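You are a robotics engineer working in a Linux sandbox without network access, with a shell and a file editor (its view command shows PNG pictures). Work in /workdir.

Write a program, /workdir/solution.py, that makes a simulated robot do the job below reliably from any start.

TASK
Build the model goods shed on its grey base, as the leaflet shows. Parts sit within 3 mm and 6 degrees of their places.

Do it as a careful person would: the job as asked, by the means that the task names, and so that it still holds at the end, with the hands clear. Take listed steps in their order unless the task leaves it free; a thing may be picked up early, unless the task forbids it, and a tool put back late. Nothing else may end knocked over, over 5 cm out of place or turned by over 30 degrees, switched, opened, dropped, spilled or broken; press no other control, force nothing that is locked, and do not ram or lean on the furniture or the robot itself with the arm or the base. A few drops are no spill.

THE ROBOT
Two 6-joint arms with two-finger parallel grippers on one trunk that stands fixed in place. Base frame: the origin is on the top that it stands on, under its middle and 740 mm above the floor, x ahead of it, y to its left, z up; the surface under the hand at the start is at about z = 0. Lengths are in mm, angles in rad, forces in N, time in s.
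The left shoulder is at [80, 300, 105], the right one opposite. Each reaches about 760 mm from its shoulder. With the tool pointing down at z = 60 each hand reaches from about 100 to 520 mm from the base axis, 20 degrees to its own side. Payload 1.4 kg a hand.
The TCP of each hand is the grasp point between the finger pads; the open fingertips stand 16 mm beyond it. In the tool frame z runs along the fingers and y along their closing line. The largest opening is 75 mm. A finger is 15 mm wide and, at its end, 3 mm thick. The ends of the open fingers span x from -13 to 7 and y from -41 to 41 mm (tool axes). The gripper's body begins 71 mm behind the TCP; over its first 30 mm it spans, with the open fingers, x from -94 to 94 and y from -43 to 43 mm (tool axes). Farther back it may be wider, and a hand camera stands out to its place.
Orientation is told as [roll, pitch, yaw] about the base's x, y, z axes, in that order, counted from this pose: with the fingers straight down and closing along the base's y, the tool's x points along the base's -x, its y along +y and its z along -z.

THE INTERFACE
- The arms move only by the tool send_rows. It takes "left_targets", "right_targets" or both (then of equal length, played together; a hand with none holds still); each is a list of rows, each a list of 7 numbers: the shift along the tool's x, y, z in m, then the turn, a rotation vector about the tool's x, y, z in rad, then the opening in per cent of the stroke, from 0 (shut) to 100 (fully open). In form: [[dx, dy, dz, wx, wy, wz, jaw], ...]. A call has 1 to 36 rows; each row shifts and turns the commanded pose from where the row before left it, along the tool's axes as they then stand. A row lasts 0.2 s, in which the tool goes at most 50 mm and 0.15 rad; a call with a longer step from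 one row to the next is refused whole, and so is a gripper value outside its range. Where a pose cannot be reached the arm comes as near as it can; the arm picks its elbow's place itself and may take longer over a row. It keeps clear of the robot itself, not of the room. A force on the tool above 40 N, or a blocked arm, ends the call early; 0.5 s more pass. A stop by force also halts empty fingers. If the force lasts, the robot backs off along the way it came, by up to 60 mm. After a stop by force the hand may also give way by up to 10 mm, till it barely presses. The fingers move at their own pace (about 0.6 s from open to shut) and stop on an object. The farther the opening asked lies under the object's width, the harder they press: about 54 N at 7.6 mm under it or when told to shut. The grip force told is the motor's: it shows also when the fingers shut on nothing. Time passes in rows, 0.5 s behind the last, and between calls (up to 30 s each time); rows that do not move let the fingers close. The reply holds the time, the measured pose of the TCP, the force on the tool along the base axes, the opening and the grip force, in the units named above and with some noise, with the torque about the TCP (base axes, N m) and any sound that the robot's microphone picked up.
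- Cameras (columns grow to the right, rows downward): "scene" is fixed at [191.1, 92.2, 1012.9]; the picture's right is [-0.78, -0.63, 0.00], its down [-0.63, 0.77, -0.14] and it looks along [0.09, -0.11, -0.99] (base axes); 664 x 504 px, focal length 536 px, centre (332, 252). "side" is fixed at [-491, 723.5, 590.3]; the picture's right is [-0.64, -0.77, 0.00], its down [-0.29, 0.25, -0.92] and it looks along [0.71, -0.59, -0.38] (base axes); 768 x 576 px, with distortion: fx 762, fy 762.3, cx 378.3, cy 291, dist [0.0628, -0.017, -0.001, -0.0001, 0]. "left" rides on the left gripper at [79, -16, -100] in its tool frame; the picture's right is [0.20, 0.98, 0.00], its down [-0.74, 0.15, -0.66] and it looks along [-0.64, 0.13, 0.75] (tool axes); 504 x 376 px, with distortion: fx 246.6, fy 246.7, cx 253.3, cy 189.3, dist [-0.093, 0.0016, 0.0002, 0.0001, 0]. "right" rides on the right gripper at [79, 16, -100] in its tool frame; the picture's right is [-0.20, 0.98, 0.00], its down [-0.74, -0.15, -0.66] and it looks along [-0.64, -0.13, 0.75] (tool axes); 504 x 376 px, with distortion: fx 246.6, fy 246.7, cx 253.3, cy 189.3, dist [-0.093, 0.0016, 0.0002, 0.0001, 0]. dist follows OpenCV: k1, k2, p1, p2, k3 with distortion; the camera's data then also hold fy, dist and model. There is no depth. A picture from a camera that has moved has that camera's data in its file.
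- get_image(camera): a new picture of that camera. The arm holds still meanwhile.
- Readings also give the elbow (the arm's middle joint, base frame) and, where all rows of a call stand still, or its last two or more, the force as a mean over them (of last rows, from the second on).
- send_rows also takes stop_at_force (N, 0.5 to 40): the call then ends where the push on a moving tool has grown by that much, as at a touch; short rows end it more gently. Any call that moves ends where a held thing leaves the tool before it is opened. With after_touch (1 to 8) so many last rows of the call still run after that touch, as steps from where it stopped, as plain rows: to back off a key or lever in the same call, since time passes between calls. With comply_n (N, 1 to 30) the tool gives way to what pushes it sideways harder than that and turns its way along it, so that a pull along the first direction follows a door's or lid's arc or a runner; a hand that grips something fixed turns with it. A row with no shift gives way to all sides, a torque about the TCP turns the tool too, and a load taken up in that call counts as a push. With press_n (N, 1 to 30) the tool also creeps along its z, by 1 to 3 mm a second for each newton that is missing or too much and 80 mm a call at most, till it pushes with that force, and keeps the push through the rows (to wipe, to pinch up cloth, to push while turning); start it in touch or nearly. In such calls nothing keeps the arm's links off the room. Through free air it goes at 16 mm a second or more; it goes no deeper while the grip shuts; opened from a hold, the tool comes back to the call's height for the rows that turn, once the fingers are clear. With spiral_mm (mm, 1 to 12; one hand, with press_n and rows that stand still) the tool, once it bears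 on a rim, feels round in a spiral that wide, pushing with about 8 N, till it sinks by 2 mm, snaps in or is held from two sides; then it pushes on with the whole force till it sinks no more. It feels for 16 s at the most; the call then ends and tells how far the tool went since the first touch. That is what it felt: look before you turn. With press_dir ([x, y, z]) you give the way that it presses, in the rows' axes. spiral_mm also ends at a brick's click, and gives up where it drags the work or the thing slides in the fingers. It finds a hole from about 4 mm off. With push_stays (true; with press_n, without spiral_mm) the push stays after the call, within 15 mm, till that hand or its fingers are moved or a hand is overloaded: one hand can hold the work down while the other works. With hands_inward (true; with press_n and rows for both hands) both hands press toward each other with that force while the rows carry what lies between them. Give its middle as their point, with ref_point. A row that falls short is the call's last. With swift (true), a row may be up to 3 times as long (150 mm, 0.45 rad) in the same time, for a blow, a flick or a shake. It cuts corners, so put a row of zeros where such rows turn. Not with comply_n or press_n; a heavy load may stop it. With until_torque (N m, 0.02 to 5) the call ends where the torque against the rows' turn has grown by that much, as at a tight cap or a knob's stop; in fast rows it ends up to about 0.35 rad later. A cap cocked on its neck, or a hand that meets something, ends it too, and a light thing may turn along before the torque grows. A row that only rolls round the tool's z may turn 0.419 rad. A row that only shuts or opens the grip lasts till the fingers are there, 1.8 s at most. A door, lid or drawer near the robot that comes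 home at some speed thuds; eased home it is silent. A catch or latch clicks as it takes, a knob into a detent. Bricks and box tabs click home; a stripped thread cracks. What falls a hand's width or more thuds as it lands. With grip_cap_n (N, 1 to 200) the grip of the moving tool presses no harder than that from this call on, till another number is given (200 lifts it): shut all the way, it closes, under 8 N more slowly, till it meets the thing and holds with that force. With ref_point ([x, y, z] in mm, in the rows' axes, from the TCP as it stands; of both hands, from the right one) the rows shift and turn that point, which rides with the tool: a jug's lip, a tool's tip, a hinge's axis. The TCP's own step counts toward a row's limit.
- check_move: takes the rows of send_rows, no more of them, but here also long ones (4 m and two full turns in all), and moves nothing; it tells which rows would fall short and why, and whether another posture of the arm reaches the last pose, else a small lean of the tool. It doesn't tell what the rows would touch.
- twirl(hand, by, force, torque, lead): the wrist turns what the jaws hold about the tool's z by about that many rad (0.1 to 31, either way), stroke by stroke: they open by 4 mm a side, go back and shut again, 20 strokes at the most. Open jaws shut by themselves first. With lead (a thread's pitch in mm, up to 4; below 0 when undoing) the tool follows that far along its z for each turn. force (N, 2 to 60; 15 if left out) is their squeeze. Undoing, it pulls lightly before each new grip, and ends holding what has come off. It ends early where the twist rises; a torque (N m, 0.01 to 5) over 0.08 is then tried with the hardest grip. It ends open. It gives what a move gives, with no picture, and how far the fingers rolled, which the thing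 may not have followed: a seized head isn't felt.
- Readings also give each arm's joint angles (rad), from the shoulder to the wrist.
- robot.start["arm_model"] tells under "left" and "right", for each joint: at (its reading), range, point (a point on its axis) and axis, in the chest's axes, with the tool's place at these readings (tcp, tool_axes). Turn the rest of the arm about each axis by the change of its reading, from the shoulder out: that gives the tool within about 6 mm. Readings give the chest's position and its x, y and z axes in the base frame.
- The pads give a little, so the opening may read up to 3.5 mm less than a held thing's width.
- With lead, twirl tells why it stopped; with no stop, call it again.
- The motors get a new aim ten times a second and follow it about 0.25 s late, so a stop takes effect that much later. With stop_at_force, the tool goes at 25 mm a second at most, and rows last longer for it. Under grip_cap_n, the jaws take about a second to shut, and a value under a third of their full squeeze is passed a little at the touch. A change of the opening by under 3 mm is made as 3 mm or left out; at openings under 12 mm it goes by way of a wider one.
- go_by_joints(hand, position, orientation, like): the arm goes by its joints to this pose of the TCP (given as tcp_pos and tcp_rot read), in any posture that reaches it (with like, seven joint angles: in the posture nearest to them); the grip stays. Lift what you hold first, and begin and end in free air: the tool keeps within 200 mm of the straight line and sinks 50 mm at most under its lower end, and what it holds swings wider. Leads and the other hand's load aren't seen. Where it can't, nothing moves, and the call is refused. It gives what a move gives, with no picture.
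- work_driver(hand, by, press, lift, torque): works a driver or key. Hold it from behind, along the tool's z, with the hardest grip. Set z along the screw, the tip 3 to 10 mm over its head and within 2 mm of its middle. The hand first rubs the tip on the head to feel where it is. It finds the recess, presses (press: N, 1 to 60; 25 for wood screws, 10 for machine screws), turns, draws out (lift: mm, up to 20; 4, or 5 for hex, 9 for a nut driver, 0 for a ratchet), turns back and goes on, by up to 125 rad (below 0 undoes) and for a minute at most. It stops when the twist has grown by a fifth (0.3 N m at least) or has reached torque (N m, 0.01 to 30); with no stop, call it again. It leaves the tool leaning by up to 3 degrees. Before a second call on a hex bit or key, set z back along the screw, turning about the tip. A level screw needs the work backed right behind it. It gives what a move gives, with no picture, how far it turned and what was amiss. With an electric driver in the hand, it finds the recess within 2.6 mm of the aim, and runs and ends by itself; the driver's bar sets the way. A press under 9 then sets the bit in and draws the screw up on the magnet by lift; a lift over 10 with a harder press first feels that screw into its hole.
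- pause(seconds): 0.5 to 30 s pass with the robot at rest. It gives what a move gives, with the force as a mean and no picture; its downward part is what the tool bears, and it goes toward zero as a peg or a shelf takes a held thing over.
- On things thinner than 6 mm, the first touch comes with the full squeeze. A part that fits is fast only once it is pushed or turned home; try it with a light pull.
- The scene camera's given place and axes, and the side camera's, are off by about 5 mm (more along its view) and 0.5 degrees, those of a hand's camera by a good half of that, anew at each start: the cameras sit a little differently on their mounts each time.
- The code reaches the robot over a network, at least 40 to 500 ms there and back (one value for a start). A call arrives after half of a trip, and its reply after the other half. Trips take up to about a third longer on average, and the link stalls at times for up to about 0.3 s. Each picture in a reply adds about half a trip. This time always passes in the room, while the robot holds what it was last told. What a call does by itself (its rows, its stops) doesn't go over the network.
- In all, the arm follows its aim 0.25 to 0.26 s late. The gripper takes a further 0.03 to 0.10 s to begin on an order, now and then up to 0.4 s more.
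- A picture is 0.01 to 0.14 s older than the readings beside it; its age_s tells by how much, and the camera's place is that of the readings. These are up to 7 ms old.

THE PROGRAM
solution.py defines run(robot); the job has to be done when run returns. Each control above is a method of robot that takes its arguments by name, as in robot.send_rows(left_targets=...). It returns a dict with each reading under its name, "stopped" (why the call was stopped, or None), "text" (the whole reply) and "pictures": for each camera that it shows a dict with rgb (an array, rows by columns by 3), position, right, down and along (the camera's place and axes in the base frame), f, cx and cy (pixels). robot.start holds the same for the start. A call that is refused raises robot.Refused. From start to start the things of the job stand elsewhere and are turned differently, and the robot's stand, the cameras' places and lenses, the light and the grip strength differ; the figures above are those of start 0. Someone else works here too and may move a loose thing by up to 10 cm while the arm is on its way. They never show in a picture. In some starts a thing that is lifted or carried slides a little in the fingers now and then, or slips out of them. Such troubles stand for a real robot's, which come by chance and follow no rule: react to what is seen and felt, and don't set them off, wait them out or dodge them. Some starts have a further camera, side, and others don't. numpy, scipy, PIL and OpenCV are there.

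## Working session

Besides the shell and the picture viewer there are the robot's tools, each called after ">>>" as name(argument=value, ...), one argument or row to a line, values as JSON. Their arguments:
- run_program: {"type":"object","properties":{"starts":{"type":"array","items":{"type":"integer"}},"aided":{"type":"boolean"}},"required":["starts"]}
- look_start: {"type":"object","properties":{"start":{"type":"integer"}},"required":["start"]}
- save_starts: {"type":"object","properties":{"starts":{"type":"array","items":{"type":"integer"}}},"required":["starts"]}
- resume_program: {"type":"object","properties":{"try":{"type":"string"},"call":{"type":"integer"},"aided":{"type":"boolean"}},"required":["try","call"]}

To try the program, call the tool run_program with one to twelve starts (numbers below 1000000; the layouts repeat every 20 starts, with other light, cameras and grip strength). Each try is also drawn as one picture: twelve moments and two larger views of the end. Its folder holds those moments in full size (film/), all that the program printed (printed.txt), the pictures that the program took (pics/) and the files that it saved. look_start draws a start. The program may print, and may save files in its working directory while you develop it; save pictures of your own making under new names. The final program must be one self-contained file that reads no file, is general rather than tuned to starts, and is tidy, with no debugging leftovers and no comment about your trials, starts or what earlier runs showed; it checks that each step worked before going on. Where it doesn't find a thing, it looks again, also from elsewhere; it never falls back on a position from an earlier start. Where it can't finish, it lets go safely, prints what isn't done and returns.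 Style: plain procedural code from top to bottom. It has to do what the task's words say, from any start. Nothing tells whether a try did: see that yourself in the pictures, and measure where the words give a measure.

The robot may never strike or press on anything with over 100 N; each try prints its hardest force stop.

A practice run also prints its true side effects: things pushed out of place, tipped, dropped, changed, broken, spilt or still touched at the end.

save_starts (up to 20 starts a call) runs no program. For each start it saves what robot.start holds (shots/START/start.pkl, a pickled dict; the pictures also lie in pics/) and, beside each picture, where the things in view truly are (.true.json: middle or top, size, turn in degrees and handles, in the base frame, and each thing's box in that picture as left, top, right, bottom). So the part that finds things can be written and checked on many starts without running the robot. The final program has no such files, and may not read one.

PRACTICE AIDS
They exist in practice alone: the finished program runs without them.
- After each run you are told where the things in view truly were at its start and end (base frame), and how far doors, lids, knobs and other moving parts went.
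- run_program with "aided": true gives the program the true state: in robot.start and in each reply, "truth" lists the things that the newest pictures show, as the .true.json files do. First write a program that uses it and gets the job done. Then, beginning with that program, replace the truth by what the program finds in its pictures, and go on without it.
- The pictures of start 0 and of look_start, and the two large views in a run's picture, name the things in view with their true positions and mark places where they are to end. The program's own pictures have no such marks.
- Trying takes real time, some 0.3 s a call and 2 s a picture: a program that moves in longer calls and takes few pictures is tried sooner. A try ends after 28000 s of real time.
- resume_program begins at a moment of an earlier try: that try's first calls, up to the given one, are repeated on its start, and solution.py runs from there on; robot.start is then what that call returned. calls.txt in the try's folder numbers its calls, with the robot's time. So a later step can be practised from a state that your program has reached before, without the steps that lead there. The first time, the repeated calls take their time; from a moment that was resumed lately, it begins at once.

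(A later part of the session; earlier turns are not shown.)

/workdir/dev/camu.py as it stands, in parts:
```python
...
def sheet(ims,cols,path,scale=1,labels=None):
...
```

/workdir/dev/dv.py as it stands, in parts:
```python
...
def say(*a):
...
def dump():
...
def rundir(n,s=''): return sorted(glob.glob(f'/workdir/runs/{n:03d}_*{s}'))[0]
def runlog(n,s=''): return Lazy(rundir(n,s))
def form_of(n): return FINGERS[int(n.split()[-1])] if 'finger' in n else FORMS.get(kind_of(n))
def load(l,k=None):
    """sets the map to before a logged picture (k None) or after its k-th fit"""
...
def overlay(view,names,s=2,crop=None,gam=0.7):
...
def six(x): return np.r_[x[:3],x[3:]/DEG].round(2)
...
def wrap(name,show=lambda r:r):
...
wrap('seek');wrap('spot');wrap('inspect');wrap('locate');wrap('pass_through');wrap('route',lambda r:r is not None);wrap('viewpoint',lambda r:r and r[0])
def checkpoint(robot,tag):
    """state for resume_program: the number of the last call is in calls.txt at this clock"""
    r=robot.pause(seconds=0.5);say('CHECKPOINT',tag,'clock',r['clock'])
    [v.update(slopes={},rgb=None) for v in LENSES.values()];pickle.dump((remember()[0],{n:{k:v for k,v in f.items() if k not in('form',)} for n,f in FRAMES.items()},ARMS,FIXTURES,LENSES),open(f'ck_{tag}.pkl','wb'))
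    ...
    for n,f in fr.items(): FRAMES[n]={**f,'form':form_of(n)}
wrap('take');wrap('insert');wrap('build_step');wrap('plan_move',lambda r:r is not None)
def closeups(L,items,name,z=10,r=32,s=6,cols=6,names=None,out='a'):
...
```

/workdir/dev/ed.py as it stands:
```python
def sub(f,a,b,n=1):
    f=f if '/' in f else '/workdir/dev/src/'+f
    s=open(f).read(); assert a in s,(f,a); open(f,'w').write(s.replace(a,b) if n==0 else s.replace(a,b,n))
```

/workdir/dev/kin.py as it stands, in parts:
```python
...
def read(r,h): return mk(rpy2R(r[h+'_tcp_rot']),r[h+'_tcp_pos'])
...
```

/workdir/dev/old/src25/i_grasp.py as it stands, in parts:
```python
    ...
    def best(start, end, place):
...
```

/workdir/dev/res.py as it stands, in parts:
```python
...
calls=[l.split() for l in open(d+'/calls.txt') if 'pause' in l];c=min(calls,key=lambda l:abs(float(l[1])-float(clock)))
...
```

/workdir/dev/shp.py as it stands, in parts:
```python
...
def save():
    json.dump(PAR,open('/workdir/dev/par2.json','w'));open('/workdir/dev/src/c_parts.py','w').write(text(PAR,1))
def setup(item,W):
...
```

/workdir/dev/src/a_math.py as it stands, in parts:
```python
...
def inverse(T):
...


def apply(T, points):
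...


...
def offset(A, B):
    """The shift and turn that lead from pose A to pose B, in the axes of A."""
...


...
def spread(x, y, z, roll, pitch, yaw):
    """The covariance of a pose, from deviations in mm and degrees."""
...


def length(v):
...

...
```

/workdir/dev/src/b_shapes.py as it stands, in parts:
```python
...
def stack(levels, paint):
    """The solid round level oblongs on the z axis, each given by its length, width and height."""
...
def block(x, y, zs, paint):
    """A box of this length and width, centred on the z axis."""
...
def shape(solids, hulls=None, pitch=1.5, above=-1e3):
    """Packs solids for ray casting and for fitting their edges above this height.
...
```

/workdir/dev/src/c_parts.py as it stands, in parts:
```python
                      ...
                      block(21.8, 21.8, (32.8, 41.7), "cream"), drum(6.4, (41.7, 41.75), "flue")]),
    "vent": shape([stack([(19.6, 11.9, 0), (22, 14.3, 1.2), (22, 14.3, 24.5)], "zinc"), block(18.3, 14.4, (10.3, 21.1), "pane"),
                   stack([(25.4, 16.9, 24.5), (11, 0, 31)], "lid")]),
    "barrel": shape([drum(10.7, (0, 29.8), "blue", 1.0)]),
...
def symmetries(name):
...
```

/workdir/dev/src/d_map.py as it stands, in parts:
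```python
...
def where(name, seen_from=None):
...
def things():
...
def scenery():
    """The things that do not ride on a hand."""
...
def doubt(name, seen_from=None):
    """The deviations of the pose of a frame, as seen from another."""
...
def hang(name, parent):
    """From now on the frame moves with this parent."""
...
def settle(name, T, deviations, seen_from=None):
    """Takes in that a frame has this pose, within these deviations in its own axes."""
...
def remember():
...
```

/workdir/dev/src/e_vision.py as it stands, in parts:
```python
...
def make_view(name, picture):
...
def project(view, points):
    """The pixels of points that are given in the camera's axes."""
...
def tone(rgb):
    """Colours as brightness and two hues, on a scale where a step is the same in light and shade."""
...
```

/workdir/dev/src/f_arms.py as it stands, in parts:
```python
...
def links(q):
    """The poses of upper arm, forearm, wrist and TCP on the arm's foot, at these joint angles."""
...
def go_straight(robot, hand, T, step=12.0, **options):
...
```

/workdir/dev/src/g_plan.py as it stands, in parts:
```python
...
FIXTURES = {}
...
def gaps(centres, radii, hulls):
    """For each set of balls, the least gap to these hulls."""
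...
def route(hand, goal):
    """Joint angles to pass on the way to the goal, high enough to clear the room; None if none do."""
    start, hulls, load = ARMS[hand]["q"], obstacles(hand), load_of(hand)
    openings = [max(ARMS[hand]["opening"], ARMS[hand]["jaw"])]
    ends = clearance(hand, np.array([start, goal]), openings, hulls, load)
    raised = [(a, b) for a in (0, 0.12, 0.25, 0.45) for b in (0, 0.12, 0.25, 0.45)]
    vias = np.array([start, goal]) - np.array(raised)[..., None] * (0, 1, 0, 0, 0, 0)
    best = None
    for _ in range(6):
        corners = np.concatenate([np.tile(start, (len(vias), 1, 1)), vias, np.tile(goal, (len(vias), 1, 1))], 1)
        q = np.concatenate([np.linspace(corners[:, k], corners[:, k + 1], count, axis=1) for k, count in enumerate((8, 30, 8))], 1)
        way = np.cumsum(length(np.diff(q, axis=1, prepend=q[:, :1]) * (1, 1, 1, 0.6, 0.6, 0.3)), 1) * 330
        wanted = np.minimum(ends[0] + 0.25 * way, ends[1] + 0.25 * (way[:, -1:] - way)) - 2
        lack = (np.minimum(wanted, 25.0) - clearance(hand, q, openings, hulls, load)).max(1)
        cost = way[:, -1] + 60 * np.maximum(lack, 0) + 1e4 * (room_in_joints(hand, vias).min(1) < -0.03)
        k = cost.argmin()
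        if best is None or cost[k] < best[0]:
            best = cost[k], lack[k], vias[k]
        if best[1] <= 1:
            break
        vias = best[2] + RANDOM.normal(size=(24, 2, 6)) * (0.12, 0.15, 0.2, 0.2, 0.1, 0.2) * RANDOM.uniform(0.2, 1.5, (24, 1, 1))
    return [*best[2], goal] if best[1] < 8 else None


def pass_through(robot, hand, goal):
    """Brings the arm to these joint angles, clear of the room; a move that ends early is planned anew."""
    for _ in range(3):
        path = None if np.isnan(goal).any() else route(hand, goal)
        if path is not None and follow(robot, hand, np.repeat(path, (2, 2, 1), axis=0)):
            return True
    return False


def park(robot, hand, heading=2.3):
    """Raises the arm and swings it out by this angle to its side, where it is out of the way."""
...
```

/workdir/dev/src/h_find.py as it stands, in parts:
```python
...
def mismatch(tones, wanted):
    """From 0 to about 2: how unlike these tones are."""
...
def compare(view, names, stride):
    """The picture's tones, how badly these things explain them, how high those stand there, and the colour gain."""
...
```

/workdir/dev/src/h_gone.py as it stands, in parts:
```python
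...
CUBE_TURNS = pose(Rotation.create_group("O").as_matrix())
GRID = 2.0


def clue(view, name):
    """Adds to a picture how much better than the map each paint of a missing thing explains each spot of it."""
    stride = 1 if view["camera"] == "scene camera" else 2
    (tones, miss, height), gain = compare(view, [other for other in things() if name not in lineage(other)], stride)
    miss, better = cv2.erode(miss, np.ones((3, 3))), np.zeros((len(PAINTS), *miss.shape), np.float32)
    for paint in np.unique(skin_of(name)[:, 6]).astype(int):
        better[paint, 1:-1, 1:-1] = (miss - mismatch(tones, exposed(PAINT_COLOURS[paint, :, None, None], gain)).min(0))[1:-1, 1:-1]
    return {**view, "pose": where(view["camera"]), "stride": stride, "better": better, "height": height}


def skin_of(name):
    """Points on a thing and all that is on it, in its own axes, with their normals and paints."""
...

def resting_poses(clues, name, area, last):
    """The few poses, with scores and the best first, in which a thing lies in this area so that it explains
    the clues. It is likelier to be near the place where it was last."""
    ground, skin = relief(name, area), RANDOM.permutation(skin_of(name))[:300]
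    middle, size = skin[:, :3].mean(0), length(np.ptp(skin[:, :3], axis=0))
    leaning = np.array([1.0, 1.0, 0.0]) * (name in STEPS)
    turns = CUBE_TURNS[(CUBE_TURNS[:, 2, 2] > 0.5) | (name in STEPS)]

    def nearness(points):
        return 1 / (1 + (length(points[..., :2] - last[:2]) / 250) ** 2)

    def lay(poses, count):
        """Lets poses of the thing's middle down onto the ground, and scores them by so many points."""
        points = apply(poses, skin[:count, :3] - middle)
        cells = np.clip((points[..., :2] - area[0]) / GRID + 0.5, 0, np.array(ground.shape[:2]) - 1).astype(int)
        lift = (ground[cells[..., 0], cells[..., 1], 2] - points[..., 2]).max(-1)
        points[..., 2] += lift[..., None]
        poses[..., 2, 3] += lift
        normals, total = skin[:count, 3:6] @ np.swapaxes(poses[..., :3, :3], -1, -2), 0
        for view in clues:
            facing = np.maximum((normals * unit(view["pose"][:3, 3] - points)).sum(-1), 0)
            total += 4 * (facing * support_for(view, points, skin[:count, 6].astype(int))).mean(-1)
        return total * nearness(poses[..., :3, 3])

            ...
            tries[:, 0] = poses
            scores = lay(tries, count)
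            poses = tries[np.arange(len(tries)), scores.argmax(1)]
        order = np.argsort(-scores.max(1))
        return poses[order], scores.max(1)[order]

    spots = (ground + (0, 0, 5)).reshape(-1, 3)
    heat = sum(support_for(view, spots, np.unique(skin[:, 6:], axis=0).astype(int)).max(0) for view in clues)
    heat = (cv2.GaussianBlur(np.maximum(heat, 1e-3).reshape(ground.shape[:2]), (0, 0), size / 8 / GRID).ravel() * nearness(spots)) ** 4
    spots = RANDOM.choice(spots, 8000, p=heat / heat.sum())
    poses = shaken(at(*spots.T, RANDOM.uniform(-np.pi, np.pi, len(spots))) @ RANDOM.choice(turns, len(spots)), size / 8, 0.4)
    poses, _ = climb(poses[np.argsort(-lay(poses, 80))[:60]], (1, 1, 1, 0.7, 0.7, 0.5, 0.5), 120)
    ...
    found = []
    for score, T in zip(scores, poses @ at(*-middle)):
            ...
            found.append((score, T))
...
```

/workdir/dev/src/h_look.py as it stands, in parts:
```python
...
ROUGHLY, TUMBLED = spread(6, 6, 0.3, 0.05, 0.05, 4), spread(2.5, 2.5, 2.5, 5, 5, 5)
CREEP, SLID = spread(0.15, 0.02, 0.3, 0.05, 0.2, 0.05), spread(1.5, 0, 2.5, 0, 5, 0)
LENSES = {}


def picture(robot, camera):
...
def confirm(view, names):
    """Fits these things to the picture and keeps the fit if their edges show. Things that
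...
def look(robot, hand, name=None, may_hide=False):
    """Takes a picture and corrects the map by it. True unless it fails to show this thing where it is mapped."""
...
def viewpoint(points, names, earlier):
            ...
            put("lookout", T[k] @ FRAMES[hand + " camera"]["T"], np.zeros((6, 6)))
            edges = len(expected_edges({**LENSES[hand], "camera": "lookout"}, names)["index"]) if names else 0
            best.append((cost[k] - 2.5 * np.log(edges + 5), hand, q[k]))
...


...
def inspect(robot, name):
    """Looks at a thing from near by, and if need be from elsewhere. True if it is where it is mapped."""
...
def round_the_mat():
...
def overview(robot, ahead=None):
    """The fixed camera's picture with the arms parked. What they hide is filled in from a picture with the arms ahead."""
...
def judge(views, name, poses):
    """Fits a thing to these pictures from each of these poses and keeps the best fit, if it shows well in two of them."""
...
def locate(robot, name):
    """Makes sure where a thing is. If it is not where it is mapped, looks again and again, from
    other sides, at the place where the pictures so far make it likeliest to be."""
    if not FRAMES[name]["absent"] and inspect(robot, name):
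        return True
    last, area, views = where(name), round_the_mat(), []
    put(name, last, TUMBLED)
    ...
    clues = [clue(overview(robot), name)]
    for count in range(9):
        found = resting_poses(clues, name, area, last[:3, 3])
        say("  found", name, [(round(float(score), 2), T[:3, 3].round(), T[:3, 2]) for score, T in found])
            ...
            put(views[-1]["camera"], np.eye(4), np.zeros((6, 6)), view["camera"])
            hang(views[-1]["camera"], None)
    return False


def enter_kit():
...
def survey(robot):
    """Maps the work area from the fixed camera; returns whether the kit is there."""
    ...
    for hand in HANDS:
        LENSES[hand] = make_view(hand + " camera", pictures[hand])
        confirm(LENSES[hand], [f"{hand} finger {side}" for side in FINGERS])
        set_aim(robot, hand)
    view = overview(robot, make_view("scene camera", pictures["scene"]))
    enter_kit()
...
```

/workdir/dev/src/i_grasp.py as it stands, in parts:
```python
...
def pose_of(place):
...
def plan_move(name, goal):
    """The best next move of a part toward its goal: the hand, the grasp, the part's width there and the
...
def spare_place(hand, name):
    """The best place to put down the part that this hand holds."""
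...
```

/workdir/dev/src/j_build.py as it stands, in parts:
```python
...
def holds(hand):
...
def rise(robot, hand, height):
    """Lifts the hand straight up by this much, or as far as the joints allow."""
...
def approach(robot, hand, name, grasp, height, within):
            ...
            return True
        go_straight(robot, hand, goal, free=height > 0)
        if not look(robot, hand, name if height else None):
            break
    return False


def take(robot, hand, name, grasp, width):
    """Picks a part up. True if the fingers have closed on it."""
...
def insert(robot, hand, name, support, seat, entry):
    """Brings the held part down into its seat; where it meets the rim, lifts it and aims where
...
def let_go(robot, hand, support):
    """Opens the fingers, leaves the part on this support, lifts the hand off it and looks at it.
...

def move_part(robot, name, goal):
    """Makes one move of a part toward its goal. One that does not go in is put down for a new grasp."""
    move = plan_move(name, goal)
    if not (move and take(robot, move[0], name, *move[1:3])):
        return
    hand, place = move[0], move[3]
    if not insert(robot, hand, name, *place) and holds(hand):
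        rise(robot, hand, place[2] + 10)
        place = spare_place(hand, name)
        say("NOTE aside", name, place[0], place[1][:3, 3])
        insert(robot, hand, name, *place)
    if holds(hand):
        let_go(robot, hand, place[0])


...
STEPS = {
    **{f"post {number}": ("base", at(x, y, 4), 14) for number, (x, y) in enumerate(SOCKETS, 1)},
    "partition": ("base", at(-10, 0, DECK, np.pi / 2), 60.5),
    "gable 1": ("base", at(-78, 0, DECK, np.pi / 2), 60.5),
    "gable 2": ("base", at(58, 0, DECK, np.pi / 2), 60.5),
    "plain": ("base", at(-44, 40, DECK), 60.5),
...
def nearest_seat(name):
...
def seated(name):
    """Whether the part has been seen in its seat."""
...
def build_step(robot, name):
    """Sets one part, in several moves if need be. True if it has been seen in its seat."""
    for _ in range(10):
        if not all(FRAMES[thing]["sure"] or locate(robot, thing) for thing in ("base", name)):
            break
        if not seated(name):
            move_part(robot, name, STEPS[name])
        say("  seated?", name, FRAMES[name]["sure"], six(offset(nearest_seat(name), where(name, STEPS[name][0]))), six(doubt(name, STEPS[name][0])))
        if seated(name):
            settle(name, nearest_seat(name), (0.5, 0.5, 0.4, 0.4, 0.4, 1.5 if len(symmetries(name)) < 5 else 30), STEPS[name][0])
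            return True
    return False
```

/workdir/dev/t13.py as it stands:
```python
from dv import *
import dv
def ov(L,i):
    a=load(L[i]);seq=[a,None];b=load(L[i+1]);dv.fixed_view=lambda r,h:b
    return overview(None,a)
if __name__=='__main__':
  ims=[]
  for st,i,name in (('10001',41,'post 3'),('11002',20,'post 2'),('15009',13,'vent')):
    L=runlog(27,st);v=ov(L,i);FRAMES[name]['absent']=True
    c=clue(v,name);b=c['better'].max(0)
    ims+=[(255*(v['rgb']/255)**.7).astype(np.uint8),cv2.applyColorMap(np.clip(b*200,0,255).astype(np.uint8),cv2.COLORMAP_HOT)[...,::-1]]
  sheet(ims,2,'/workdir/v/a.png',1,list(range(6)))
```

View /workdir/v/a.png

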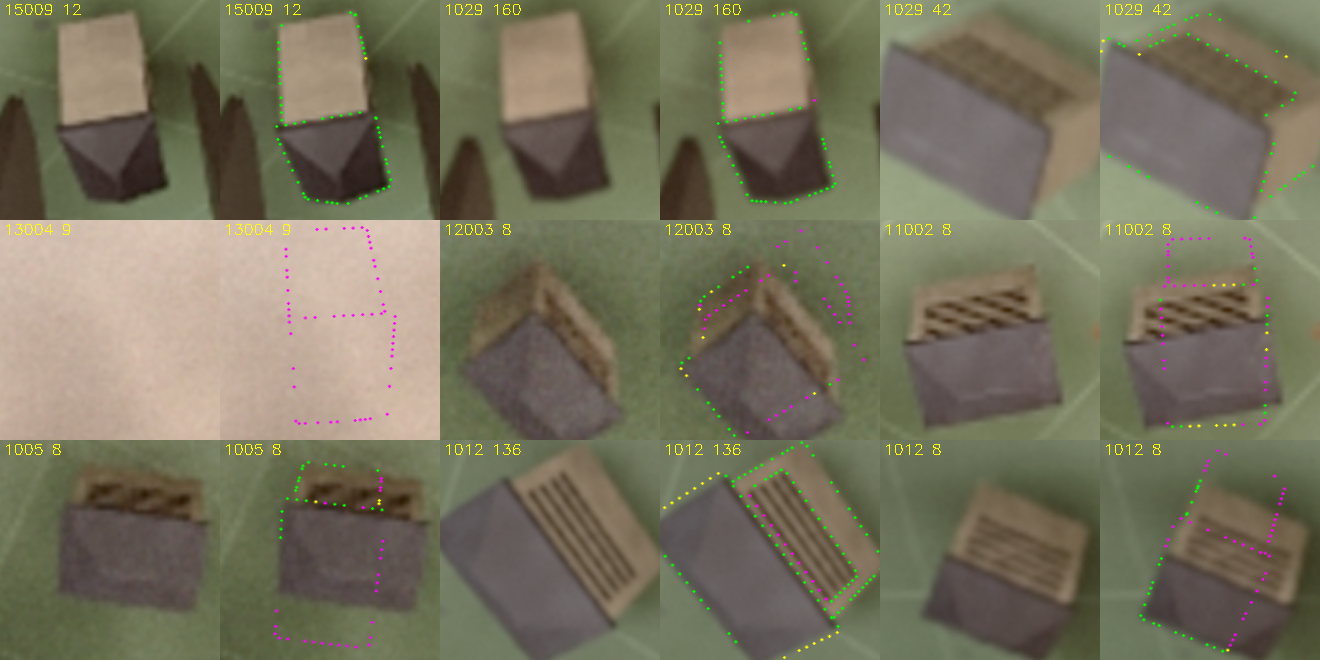

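```bash
cd /workdir/runs/027_start15009; sed -n '/DROP TEST barrel/,$p' say.txt | grep -v -e ' fit ' -e route -e 'pass_through.*True' -e 'grip shares' -e judged -e viewpoint -e 'plan_move' -e found -e spot -e inspect | cut -c1-150 | head -24; echo; sed -n '/DROP TEST pot/,$p' say.txt | grep -e STEP -e NOTE -e seated -e opening| cut -c1-150 | head -24;  cd ../027_start14007; sed -n '/DROP TEST beam/,/FAILED beam/p' say.txt | grep -v -e ' fit ' -e route -e 'pass_through.*True' -e 'grip shares' -e judged -e viewpoint -e 'plan_move' -e found -e spot -e inspect | cut -c1-150 | head -36
```

```text
[234] NOTE DROP TEST barrel 10
[240] NOTE dropped barrel [436.32 -98.15  54.44] test
[242]   seen False [-50.01  44.57  54.44  -4.92   0.99  21.11] [2.6  2.73 1.27] grip [-3.51  0.01 -1.64 -0.   -0.28 -0.  ]
[242] insert right barrel -> False 8.2s
[242]   seated? barrel False [-31.75  58.99  54.44  -4.65   1.82   1.12] [2.6  2.73 1.27 0.4  0.43 0.7 ]
[309] locate barrel -> True 66.9s
[310] STEP barrel right 0.0 tilt 50 [-7.79  2.83 28.89] 21.4 0.68 None [ 400.81 -154.95    0.  ] 0
[329]   approach 33 [-3.63 -0.15  1.01 -0.13  0.25 -0.08] [0.29 0.3  0.55 0.46 0.46 2.34]
[331]   approach 33 [-2.55 -1.6  -0.61  0.13  0.64 -0.75] [0.28 0.3  0.55 0.4  0.38 2.01]
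[331]   approach 0 [23.08 -2.98 20.9   0.13  0.64 -0.75] [0.28 0.3  0.55 0.4  0.38 2.01]
[334]   approach 0 [ 4.49  5.21  1.2  -1.15  0.73  0.82] [0.27 0.29 0.53 0.39 0.35 1.97]
[337]   approach 0 [ 3.96  5.26  1.1  -1.02  0.54  1.51] [0.26 0.28 0.53 0.39 0.33 1.94]
[340]   approach 0 [ 3.86  5.34  0.96 -1.15  0.55  1.53] [0.26 0.28 0.53 0.38 0.32 1.91]
[343]   approach 0 [ 3.91  5.48  1.19 -1.22  0.53  1.46] [0.26 0.28 0.52 0.38 0.31 1.87]
[346]   opening 35.9 21.4
[348] take right barrel -> False 38.2s
[348]   seated? barrel False [-54.8   -8.49  10.72  26.48  85.54   1.51] [0.57 1.62 1.68 0.55 0.31 1.84]
[361]   share barrel 0.98
[361] locate barrel -> True 13.2s
[362] STEP barrel right 0.0 tilt 50 [-7.79  2.83 28.89] 21.4 0.68 None [ 400.81 -154.95    0.  ] 0
[374]   approach 33 [-0.24 -1.62 -1.48  0.29  1.11  0.45] [0.31 0.31 0.54 0.48 0.53 2.06]
[374]   approach 0 [25.44 -2.34 19.77  0.29  1.11  0.45] [0.31 0.31 0.54 0.48 0.53 2.06]
[377]   approach 0 [ 5.98  5.21  0.86 -1.19  1.01  0.66] [0.29 0.3  0.51 0.46 0.45 2.01]
[380]   approach 0 [ 5.31  5.3   0.61 -1.21  0.77  1.23] [0.29 0.29 0.51 0.45 0.42 1.97]

[690] NOTE DROP TEST pot 2
[692] NOTE dropped pot [ 223.82 -101.95   98.96] test
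[695]   seated? pot False [-188.57   49.06   98.96    0.78   -0.31   -9.03] [1.98 2.13 1.06 0.38 0.36 0.67]
[757] STEP pot right 0.03 tilt -2 [13.  0. 14.] 13.3 0.6 None [ 141.98 -153.64    6.7 ] 90
[774]   opening 11.7 13.3
[785]   NOTE slid [0.48 0.38 0.55 0.37 0.38] [-2.1  -1.23  4.88 -0.01 -7.26 -0.01]
[790]   NOTE slid [ 0.59  0.64  0.32  0.39 -0.09] [ 1.27  0.69 -2.68 -0.01 -1.02 -0.02]
[799]   seated? pot True [-263.61  -15.66    6.51    8.42  -88.8    -6.48] [1.09 1.76 1.6  0.85 2.11 2.51]
[804] STEP pot right 0.06 tilt -38 [ 9.96 -0.   22.36] 13.3 0.6 None [429.49 -29.61   0.  ] 0
[821]   opening 28.6 13.3
[823]   seated? pot False [-263.9   -15.89    7.09    7.66  -87.1    -6.75] [0.76 1.71 1.49 0.56 1.19 2.1 ]
[831] STEP pot right 0.08 tilt -38 [ 9.96 -0.   22.36] 13.3 0.6 None [ 176.58 -114.02    0.  ] 0
[845]   opening 28.6 13.3
[847]   seated? pot False [-263.75  -16.      7.23    7.73  -88.64   -7.77] [0.71 1.7  1.49 0.59 1.21 2.42]
[858] STEP pot right 0.09 tilt -37 [ 9.96 -0.   22.36] 13.3 0.6 None [431.09   8.78   0.  ] 0
[878]   opening 28.2 13.3
[881]   seated? pot False [-263.84  -15.88    7.12    8.11  -87.11   -7.86] [0.74 1.7  1.48 0.59 1.16 2.94]
[888] STEP pot right 0.08 tilt -37 [ 9.96 -0.   22.36] 13.3 0.6 None [ 132.9  -168.06    0.  ] 0
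[907]   opening 28.3 13.3
[909]   seated? pot False [-263.79  -15.86    7.23    7.52  -87.5    -6.88] [0.81 1.7  1.5  0.59 1.33 3.2 ]
[918] STEP pot right 0.09 tilt -39 [ 9.96 -0.   22.36] 13.3 0.6 None [ 140.38 -180.03    0.  ] 0
[934]   opening 27.6 13.3
[935]   seated? pot False [-263.67  -15.86    7.15    6.25  -88.44   -5.7 ] [0.69 1.71 1.49 0.57 0.88 3.03]
[942] STEP pot right 0.1 tilt -39 [ 9.96 -0.   22.36] 13.3 0.6 None [ 177.65 -122.34    0.  ] 0
[168] NOTE DROP TEST beam 12
[171] NOTE dropped beam [369.47  26.74  76.63] test
[174]   seen False [ 117.01 -201.48   76.63    0.16    2.47  115.52] [2.66 2.65 1.22] grip [-2.22  0.01 -0.63 -0.   -0.1  -0.  ]
[174] insert left beam -> False 6.6s
[174]   seated? beam False [-117.01  201.48   76.63    2.18   -0.14  -64.46] [2.66 2.65 1.22 0.42 0.38 0.72]
[219] locate beam -> True 44.2s
[235] STEP beam left 0.1 tilt 0 [ 26.  -13.5   7.5] 15 0.47 None [476.1   22.15  11.27] 27
[263]   approach 20 [ 2.57 -2.07 -2.06  0.35  0.72  0.04] [0.34 0.67 0.36 3.27 0.28 0.26]
[266]   approach 20 [ 1.44  0.09 -1.63  0.39  0.29 -0.15] [0.33 0.65 0.35 2.91 0.26 0.25]
[266]   approach 0 [ 1.54 -1.26 18.45  0.39  0.29 -0.15] [0.33 0.65 0.35 2.91 0.26 0.25]
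[269]   approach 0 [-0.13 -1.51  1.93  0.96 -0.05 -0.19] [0.33 0.62 0.35 2.58 0.25 0.24]
[272]   approach 0 [-0.99 -1.39  0.08 -0.01 -0.03 -0.02] [0.33 0.6  0.34 2.26 0.24 0.23]
[277]   opening 14.0 15
[277]   grip [-1.68 -0.   -0.6   0.   -0.36 -0.  ] [0.74 0.15 0.75 0.3  0.33 0.4 ]
[282] take left beam -> True 47.1s
[289]   seen True [  0.39 -15.29  35.78  -0.2   -0.08  -0.27] [2.37 2.07 1.52] grip [-1.72  0.07 -0.78 -0.09 -0.39  0.11]
[294]   seen True [-0.63 -4.   11.71 -0.39 -0.25  0.19] [2.44 2.11 1.57] grip [-1.84  0.08 -0.87 -0.11 -0.44  0.09]
[298]   lowered, by readings [ 0.49  0.9   1.67 -0.15 -0.05  0.09] [0. 0.]
[299]   seen True [ 0.42  1.02  1.66 -0.15 -0.08  0.13] [2.68 2.63 1.91] grip [-1.77  0.08 -0.73 -0.11 -0.4   0.07]
[299] TAPS beam 1
[299] insert left beam -> True 17.3s
[306]   share beam 0.48
[306]   seated? beam True [-128.01  307.07    5.78  -24.78   -5.96   22.15] [3.03 2.4  1.64 2.49 0.61 2.45]
[307] STEP beam left 0.23 tilt 45 [31.66  0.   16.18] 10 0.7 None [152.92 -59.2    0.  ] 0
[314]   share beam 0.74
[314]   approach 30 [-0.72 10.24  0.4  -1.72 -1.18  0.16] [2.59 0.46 0.72 3.29 0.53 0.4 ]
[316]   approach 30 [ 3.14  0.75 -0.29  0.28  0.13 -0.84] [2.5  0.42 0.72 3.1  0.5  0.36]
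[316]   approach 0 [24.48 12.91 16.62  0.28  0.13 -0.84] [2.5  0.42 0.72 3.1  0.5  0.36]
[320]   approach 0 [17.61 -1.17  5.12  0.61  1.98 -2.86] [2.29 0.32 0.76 3.03 0.42 0.25]
[324]   approach 0 [16.93 -2.31  5.16  1.01  1.89 -2.8 ] [2.18 0.31 0.71 2.94 0.37 0.21]
[327]   approach 0 [16.75 -2.43  4.97  1.13  1.85 -2.9 ] [2.13 0.29 0.67 2.87 0.35 0.19]
[329]   approach 0 [16.46 -2.46  5.07  1.22  1.77 -2.85] [2.1  0.3  0.66 2.8  0.34 0.19]
[332]   opening 24.8 10
[334] take left beam -> False 27.6s
[334]   seated? beam False [-130.58  316.51    2.21  -24.1    -6.19   23.92] [2.67 1.59 0.95 2.72 0.37 0.43]
[339]   share beam 0.7
```

```bash
cd /workdir/dev; python - <<'E'
import pickle,glob
for d in sorted(glob.glob('/workdir/runs/02[4-7]_*')):
    out=[]
    for k in range(20):
        try: cov,fr,*_=pickle.load(open(f'{d}/ck_{k}.pkl','rb'))
        except Exception: continue
        u=[n for n,f in fr.items() if not f['sure'] and not any(x in n for x in('left','right','camera','look','mat','leaflet'))]
        if u!=(out[-1][1] if out else []): out.append((k,u))
    print(d[-14:],out)
E
cat build.sh; tail -3 ../runs/026_start1029/calls.txt; tail -1 ../runs/026_start1029/say.txt; cat plan2.py
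```

```text
s/024_start161 [(17, ['gable 2'])]
s/024_start172 []
/025_start1005 []
/025_start1006 [(8, ['post 1'])]
/025_start1009 [(0, ['wall rack']), (7, ['wall rack', 'post 3'])]
/025_start1012 [(9, ['post 5'])]
/026_start1026 []
/026_start1029 []
027_start10001 [(3, ['post 3'])]
027_start11002 [(2, ['post 2'])]
027_start12003 []
027_start13004 [(0, ['partition', 'vent']), (7, ['vent']), (9, ['post 5', 'vent']), (11, ['post 5', 'window 1', 'vent'])]
027_start14007 []
027_start15009 [(1, ['vent']), (2, ['barrel', 'vent'])]
#!/bin/bash
cat /workdir/dev/src/[a-z]_*.py > /workdir/dev/core.py
556 1235.0 s get_image
557 1242.8 s send_rows
558 1243.1 s get_image
[1117] pass_through right -> True 4.2s
from plan import *
W=[0]
def s2(*a):
    if a[0]=='STEP': W[0]=a[3]
dv.say=s2;rng=np.random.default_rng(int(sys.argv[1]))
for name in sys.argv[2:]:
  out=[];t=time.time()
  for rep in range(6):
    s=int(rng.integers(20));world(s);goal=STEPS[name]
    for n,g in STEPS.items():
        if n==name: break
        put(n,g[1],np.zeros((6,6)),g[0])
    A,B=where(name)[:2,3],pose_of(goal)[:2,3];form=FRAMES[name]['form'];hulls=obstacles(None,[name,'mat'])[1:]
    while True:
        p=A+(B-A)*rng.random()+rng.normal(0,50,2);T=at(*p,yaw=rng.uniform(-3.14,3.14))@turn('x',rng.choice([-1,1])*(131 if name=='roof' else 90)*DEG)
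        P=form['skin'][:,:3];T[2,3]=.7-apply(T,P)[:,2].min()
        if gaps(apply(T,P),0,hulls)>0: break
    put(name,T,np.zeros((6,6)));o=f'{s}:'
    for k in range(4):
        m=plan_move(name,goal)
        if not m: o+='*';break
        h,g,wd,pl=m;o+=f"{h[0]}{round(np.arcsin(-(where(name)@g)[2,0])/DEG/10):d}/{W[0]:.2f}"
        put(name,pl[1],np.zeros((6,6)),pl[0])
        if pl[0]==goal[0]: break
        o+='>'+('R' if pl[0] else 'L' if lean_of(pl[1])>1 else 'T' if lean_of(pl[1])>.2 else 'U')+'>'
        if name in TIPS and .2<lean_of(pl[1]): put(name,at(*pl[1][:2,3],yaw=yaw_of(pl[1])),np.zeros((6,6)))
    out.append(o)
  print(name,'  '.join(out),round(time.time()-t),flush=True)
```

```bash
cd /workdir/dev; cat > e1.py <<'E'
from ed import sub
sub('c_parts.py','block(18.3, 14.4, (10.3, 21.1), "pane"),\n                   stack(','{**block(18.3, 14.4, (10.3, 21.1), "pane"), "edges": []},\n                   stack(')
sub('h_gone.py','''    """Adds to a picture how much better than the map each paint of a missing thing explains each spot of it."""
''','''    """Adds to a picture how much better than the map each paint of a missing thing explains each spot of it.
    What the fixed camera has shown from the start counts for less."""
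''')
sub('h_gone.py','''[1:-1, 1:-1]
    return {**view''','''[1:-1, 1:-1]
    if stride == 1:
        change = cv2.blur(mismatch(tones, tone(FIRST_VIEWS["scene"]["rgb"])), (3, 3))
        better = np.minimum(better, better * (0.3 + 2 * change))
    return {**view''')
sub('h_gone.py','GRID = 2.0\n','GRID = 2.0\nFIRST_VIEWS = {}\n')
sub('h_gone.py','''def resting_poses(clues, name, area, last):
    """The few poses, with scores and the best first, in which a thing lies in this area so that it explains
    the clues. It is likelier to be near the place where it was last."""
    ground, skin''','''def likelihood(points, last, searched):
    """From 0 to 1: a thing is likeliest to be near where it was last, clear of the robot, and not where it was sought in vain."""
    chance = (gaps(points[..., None, :], 0, FIXTURES["trunk"] + FIXTURES["columns"]) > 20) / (1 + (length(points[..., :2] - last[:2]) / 250) ** 2)
    for place in searched:
        chance *= 1 - 0.4 * np.exp(-(length(points[..., :2] - place[:2]) / 30) ** 2)
    return chance


def resting_poses(clues, name, area, last, searched):
    """The few poses, with scores and the best first, in which a thing lies in this area so that it explains the clues."""
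    ground, skin''')
sub('h_gone.py','''    def nearness(points):
        return 1 / (1 + (length(points[..., :2] - last[:2]) / 250) ** 2)

''','')
sub('h_gone.py','total * nearness(poses[..., :3, 3])','total * likelihood(poses[..., :3, 3], last, searched)')
sub('h_gone.py','''    heat = (cv2.GaussianBlur(np.maximum(heat, 1e-3).reshape(ground.shape[:2]), (0, 0), size / 8 / GRID).ravel() * nearness(spots)) ** 4
''','''    heat = cv2.GaussianBlur(np.maximum(heat, 1e-3).reshape(ground.shape[:2]), (0, 0), size / 8 / GRID).ravel()
    heat = (heat * likelihood(spots, last, searched)) ** 4
''')
sub('h_look.py','LENSES = {}\n','')
sub('h_look.py','{**LENSES[hand], "camera"','{**FIRST_VIEWS[hand], "camera"')
sub('h_look.py','''        LENSES[hand] = make_view(hand + " camera", pictures[hand])
        confirm(LENSES[hand],''','''        FIRST_VIEWS[hand] = make_view(hand + " camera", pictures[hand])
        confirm(FIRST_VIEWS[hand],''')
sub('h_look.py','    view = overview(robot, make_view("scene camera"','    view = FIRST_VIEWS["scene"] = overview(robot, make_view("scene camera"')
sub('h_look.py','last, area, views = where(name), round_the_mat(), []','last, area, views, searched = where(name), round_the_mat(), [], []')
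sub('h_look.py','''    for count in range(9):
        found = resting_poses(clues, name, area, last[:3, 3])''','''    for count in range(12):
        found = resting_poses(clues, name, area, last[:3, 3], searched)''')
sub('h_look.py','''            return True
        if found[0][0] < 0.15:''','''            return True
        if views:
            searched.append(apply(where(name), skin_of(name)[:, :3]).mean(0))
        if found[0][0] < 0.1:''')
sub('j_build.py','''        go_straight(robot, hand, goal, free=height > 0)
        if not look(robot, hand, name if height else None):
            break
''','''        moved = go_straight(robot, hand, goal, free=height > 0)
        if not (look(robot, hand, name if height else None) and moved) or where(hand)[2, 3] > goal[2, 3] + 12:
            break
''')
sub('g_plan.py','''    return [*best[2], goal] if best[1] < 8 else None''','''    if load is not None: say("  carry", ARMS[hand]["held"], np.array([apply(where(hand + " foot") @ links(q)[3], load)[:, 2].min() for q in (start, *best[2], goal)]).round(), round(best[1]))
    return [*best[2], goal] if best[1] < 8 else None''')
E
PYTHONPATH=. python e1.py; sed -i 's/LENSES/FIRST_VIEWS/g; s/\[v.update(slopes={},rgb=None) for v in FIRST_VIEWS.values()\]/[v.update(slopes={}) for v in FIRST_VIEWS.values()]/' dv.py; grep -l LENSES *.py
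cat > t12.py <<'E'
from t13 import *
n,st,name=int(sys.argv[1]),sys.argv[2],sys.argv[3];L=runlog(n,st);idx=[int(x) for x in sys.argv[4:]]
FIXTURES.update(pickle.load(open(rundir(n,st)+'/ck_0.pkl','rb'))[3])
v0=load(L[0]);FIRST_VIEWS['scene']=v0
load(L[idx[0]]);last=where(name);clues=[];ims=[];views=[];dv.say=lambda *a:print(*a) if a[0]!='  fit' else None
for i in idx:
    v=ov(L,i) if L[i]['hand']=='scene' else load(L[i]);put(name,last,TUMBLED);FRAMES[name]['absent']=True;t=time.time()
    if L[i]['hand']!='scene': confirm(v,[o for o in scenery() if FRAMES[o]['sure']]);views.append((v,where(v['camera'])))
    clues.append(clue(v,name));t1=time.time()
    found=resting_poses(clues,name,round_the_mat(),last[:3,3],[])
    print(i,f'{t1-t:.1f}s {time.time()-t1:.1f}s',[(round(float(s),2),T[:3,3].round(),T[:3,2]) for s,T in found[:2]])
    FRAMES[name].update(T=found[0][1],absent=False)
    p=project(v,apply(where(name,v['camera']),[(0,0,25)]))[0].astype(int);r=45 if L[i]['hand']=='scene' else 90;p=p.clip(r,v['size']-r)
    ims.append(overlay(v,[name],270//r,(p[0]-r,p[0]+r,p[1]-r,p[1]+r)))
vs=[]
for k,(v,C) in enumerate(views[-3:]):
    put(f'lookout {k}',C,spread(.7,.7,.7,.2,.2,.2));vs.append({**v,'camera':f'lookout {k}'})
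if len(vs)>1: t=time.time();print(judge(vs,name,[T for s,T in found]),time.time()-t,where(name)[:3,3],where(name)[:3,2])
sheet(ims,3,'/workdir/v/a.png',.7,idx)
E
export OMP_NUM_THREADS=1; for a in "10001 post_3 41" "11002 post_2 20" "11002 post_6 86" "15009 vent 13" "13004 vent 10" "13004 window_1 131"; do set -- $a; python t12.py 27 $1 "${2/_/ }" $3 | sed 's/array//g'; done
```

```text
e1.py
plan.py
t11.py
41 1.5s 1.1s [(0.27, ([ 288., -143.,   38.]), ([ 0.69, -0.59, -0.42])), (0.26, ([ 342., -188.,    9.]), ([-0.76,  0.65,  0.07]))]
20 1.4s 1.1s [(0.41, ([ 304., -340.,    9.]), ([ 0.3 , -0.95,  0.03])), (0.38, ([ 322., -401.,   40.]), ([-0.26,  0.85, -0.45]))]
86 1.3s 1.0s [(0.4, ([ 312., -392.,   58.]), ([-0.07,  0.69, -0.72])), (0.39, ([ 325., -408.,   16.]), ([-0.27,  0.96, -0.1 ]))]
13 1.4s 1.0s [(0.05, ([ 234., -415.,   18.]), ([ 0.81, -0.42, -0.42])), (0.05, ([ 234., -411.,   22.]), ([ 0.77, -0.53, -0.36]))]
10 1.4s 1.0s [(0.21, ([110.,  -8.,   4.]), ([-0.11, -0.41,  0.91])), (0.19, ([ 90., -17.,   8.]), ([ 0.73, -0.03,  0.68]))]
131 1.3s 1.0s [(0.03, ([ -35., -489.,   23.]), ([0.81, 0.57, 0.11])), (0.02, ([ -14., -460.,   55.]), ([ 0.7 ,  0.42, -0.58]))]
```

```bash
cd /workdir/dev; sed -i 's/LENSES/FIRST_VIEWS/g' plan.py; cat > t14.py <<'E'
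from t13 import *
ims=[]
for st,i,name,P in (('15009',13,'vent',(225,-65,10)),('13004',10,'vent',(100,-30,10)),('13004',131,'window 1',(345,-9,47))):
    L=runlog(27,st);v0=load(L[0]);v=ov(L,i);FRAMES[name]['absent']=True
    (tones,miss,h),g=compare(v,[o for o in things()],1);ch=mismatch(tones,tone(v0['rgb']))
    p=project(v,apply(inverse(where(v['camera'])),[P]))[0].astype(int);r=55;c=lambda a:cv2.resize(a[p[1]-r:p[1]+r,p[0]-r:p[0]+r],(330,330),interpolation=cv2.INTER_CUBIC)
    hot=lambda b:np.ascontiguousarray(cv2.applyColorMap(np.clip(b*200,0,255).astype(np.uint8),cv2.COLORMAP_HOT)[...,::-1])
    ims+=[c((255*(v['rgb']/255)**.7).astype(np.uint8)),c(hot(ch)),c(hot(miss)),c(hot(cv2.erode(miss,np.ones((3,3)))))]
sheet(ims,4,'/workdir/v/a.png',1,list(range(12)))
E
OMP_NUM_THREADS=1 python t14.py
```

```text
(no output)
```

View /workdir/v/a.png

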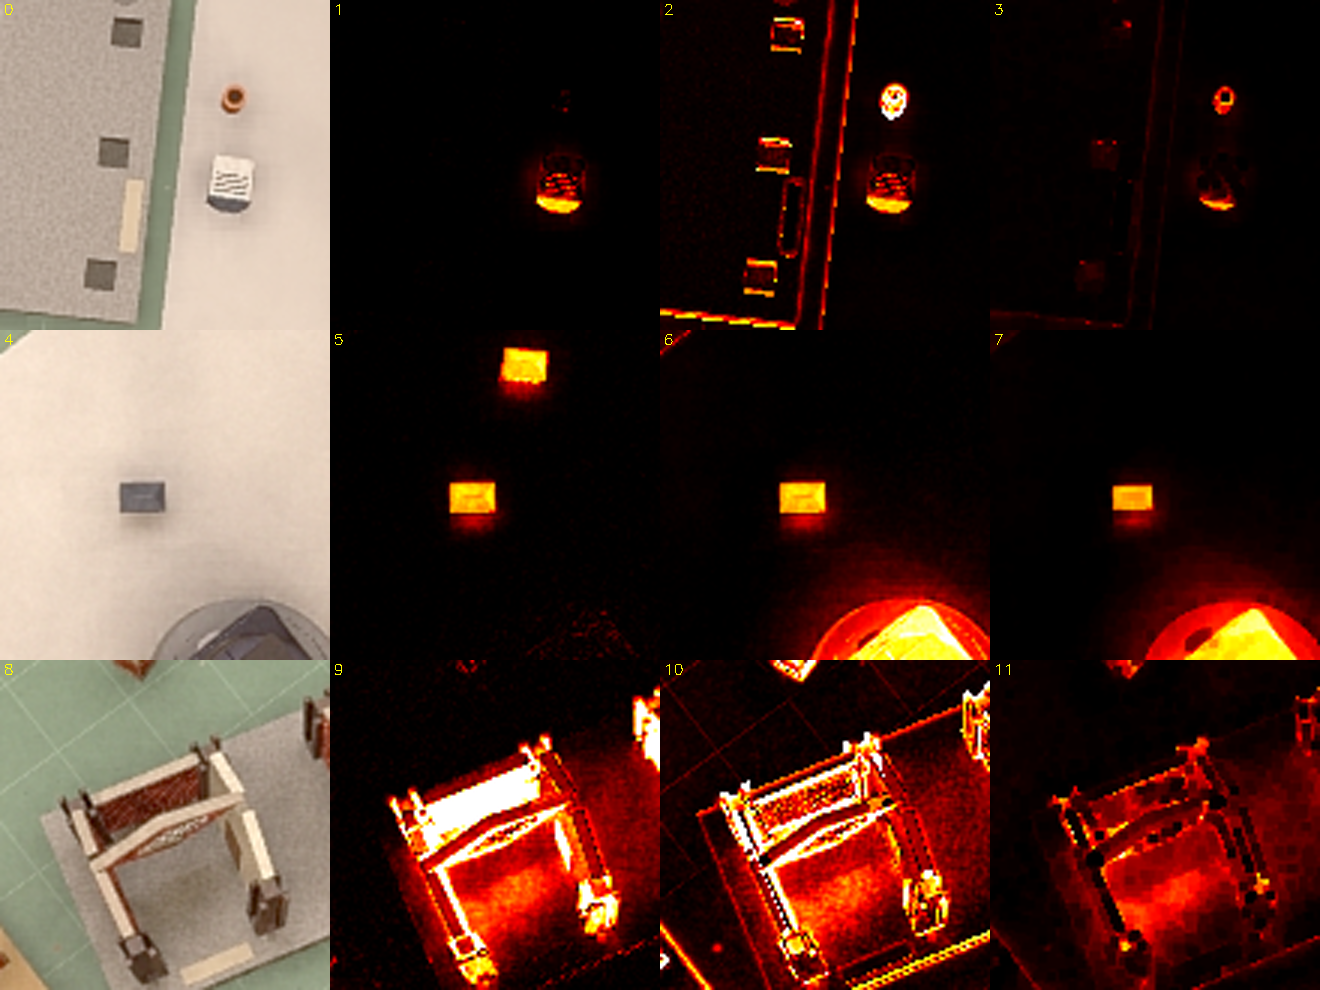

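```bash
cd /workdir/dev; cat > e1.py <<'E'
from ed import sub
sub('j_build.py','''    for _ in range(10):
        if not all(FRAMES[thing]["sure"] or locate(robot, thing) for thing in ("base", name)):
            break
        if not seated(name):
            move_part(robot, name, STEPS[name])
        say("  seated?", name, FRAMES[name]["sure"], six(offset(nearest_seat(name), where(name, STEPS[name][0]))), six(doubt(name, STEPS[name][0])))
        if seated(name):
            settle(name, nearest_seat(name), (0.5, 0.5, 0.4, 0.4, 0.4, 1.5 if len(symmetries(name)) < 5 else 30), STEPS[name][0])
            return True
    return False
''','''    support = STEPS[name][0]
    for _ in range(12):
        if not all(FRAMES[thing]["sure"] or locate(robot, thing) for thing in ("base", name)):
            break
        if not seated(name):
            move_part(robot, name, STEPS[name])
        say("  seated?", name, FRAMES[name]["sure"], six(offset(nearest_seat(name), where(name, support))), six(doubt(name, support)))
        if seated(name):
            hang(name, support)
            settle(name, nearest_seat(name), (0.5, 0.5, 0.4, 0.4, 0.4, 1.5 if len(symmetries(name)) < 5 else 30), support)
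            return True
    return False


def build(robot, done):
    """Works through the leaflet, noting the steps that are done. After each step, it goes back to
    any earlier part that no longer shows in its seat."""
    for name in STEPS:
        checkpoint(robot, name, done)
        if not (name in done or build_step(robot, name)):
            return
        done.add(name)
        for earlier in STEPS:
            if earlier in done and not seated(earlier):
                say("NOTE recheck", earlier, FRAMES[earlier]["sure"], six(offset(nearest_seat(earlier), where(earlier, STEPS[earlier][0]))))
            if earlier in done and not seated(earlier) and not build_step(robot, earlier):
                done.remove(earlier)
''')
sub('h_look.py','''            hang(views[-1]["camera"], None)
    return False
''','''            hang(views[-1]["camera"], None)
    FRAMES[name].update(T=last, absent=absent)
    return False
''')
sub('h_look.py','''    if not FRAMES[name]["absent"] and inspect(robot, name):
        return True
''','''    absent = FRAMES[name]["absent"]
    if not absent and inspect(robot, name):
        return True
''')
E
PYTHONPATH=. python e1.py; cat > src/k_run.py <<'E'


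def run(robot):
    done = set()
    try:
        if survey(robot):
            for name in ("post rack", "wall rack", *LOOSE):
                locate(robot, name)
            build(robot, done)
    except robot.Refused as refusal:
        print("The robot refused a move:", refusal)
    for hand in HANDS:
        if holds(hand):
            set_aside(robot, hand)
        park(robot, hand)
    missing = [name for name in STEPS if name not in done]
    print("Not done: " + ", ".join(missing) if missing else "The shed is built.")
E
cat > e1.py <<'E'
from ed import sub
sub('j_build.py','''def move_part(robot, name, goal):
    """Makes one move of a part toward its goal. One that does not go in is put down for a new grasp."""
    move = plan_move(name, goal)
    if not (move and take(robot, move[0], name, *move[1:3])):
        return
    hand, place = move[0], move[3]
    if not insert(robot, hand, name, *place) and holds(hand):
        rise(robot, hand, place[2] + 10)
        place = spare_place(hand, name)
        say("NOTE aside", name, place[0], place[1][:3, 3])
        insert(robot, hand, name, *place)
    if holds(hand):
        let_go(robot, hand, place[0])
''','''def set_aside(robot, hand):
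    """Puts the held part down in a spare place."""
    name = ARMS[hand]["held"]
    for _ in range(3):
        place = spare_place(hand, name)
        say("NOTE aside", name, place[0], place[1][:3, 3])
        if insert(robot, hand, name, *place) or not holds(hand):
            break
    if holds(hand):
        let_go(robot, hand, place[0])


def move_part(robot, name, goal):
    """Makes one move of a part toward its goal. One that does not go in is put down for a new grasp."""
    move = plan_move(name, goal)
    if not (move and take(robot, move[0], name, *move[1:3])):
        return
    hand, place = move[0], move[3]
    if insert(robot, hand, name, *place):
        let_go(robot, hand, place[0])
    elif holds(hand):
        rise(robot, hand, max(place[2] + 10 + pose_of(place)[2, 3] - where(name)[2, 3], 5))
        set_aside(robot, hand)
''')
E
PYTHONPATH=. python e1.py; python - <<'E'
import re
s=open('/workdir/dev/dv.py').read()
a=s.index('def checkpoint');b=s.index("wrap('take')")
s=s[:a]+'''def checkpoint(robot,name,done=()):
    """state for resume_program: the number of the last call is in calls.txt at this clock"""
    if name in done: return
    tag=list(STEPS).index(name) if name in STEPS else name
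    r=robot.pause(seconds=0.5);say('CHECKPOINT',tag,'clock',r['clock'])
    [v.update(slopes={}) for v in FIRST_VIEWS.values()];pickle.dump((remember()[0],{n:{k:v for k,v in f.items() if k not in('form',)} for n,f in FRAMES.items()},ARMS,FIXTURES,FIRST_VIEWS if tag==0 else {},set(done)),open(f'ck_{tag}.pkl','wb'))
def restore(path):
    cov,fr,arms,fx,ln,done=pickle.load(open(path,'rb'));FIRST_VIEWS.update(pickle.load(open(os.path.dirname(path)+'/ck_0.pkl','rb'))[4]);FRAMES.clear();COV[:]=cov;ARMS.clear();ARMS.update(arms);FIXTURES.clear();FIXTURES.update(fx)
    for n,f in fr.items(): FRAMES[n]={**f,'form':form_of(n)}
    return done
'''+s[b:]
open('/workdir/dev/dv.py','w').write(s)
E
cat > main_dev.py <<'E'
import sys; sys.path.insert(0,'/workdir/dev')
from dv import *
import dv
RESUME=None
def run(robot):
  try:
    if RESUME: build(robot,restore(RESUME[0]));[park(robot,h) for h in HANDS]
    else: dv.run(robot)
    picture(robot,'scene')
    for n in ('chimney','vent','barrel','pot'):
        if FRAMES[n]['sure']: say('END',n,six(offset(nearest_seat(n),where(n,STEPS[n][0]))))
  finally: dump()
E
cat res.py; cp main_dev.py ../solution.py; python -c "import dv"; rm -rf /workdir/runs/024*/L /workdir/runs/025*/L; free -m
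```

```text
"""python res.py RUN K [START]: sets solution.py to resume there and prints the call"""
import sys,glob,re
d=sorted(glob.glob(f'/workdir/runs/{int(sys.argv[1]):03d}_*'+(sys.argv[3] if len(sys.argv)>3 else '')))[0];k=sys.argv[2]
clock=re.findall(rf'CHECKPOINT {k} clock ([\d.]+)',open(d+'/say.txt').read())[-1]
calls=[l.split() for l in open(d+'/calls.txt') if 'pause' in l];c=min(calls,key=lambda l:abs(float(l[1])-float(clock)))
s=open('/workdir/solution.py').read();open('/workdir/solution.py','w').write(re.sub(r'RESUME=.*',f"RESUME=('{d}/ck_{k}.pkl',{k})",s,count=1));print(d,c,clock)
               total        used        free      shared  buff/cache   available
Mem:            3984         387        3034          13         794        3597
Swap:              0           0           0
```

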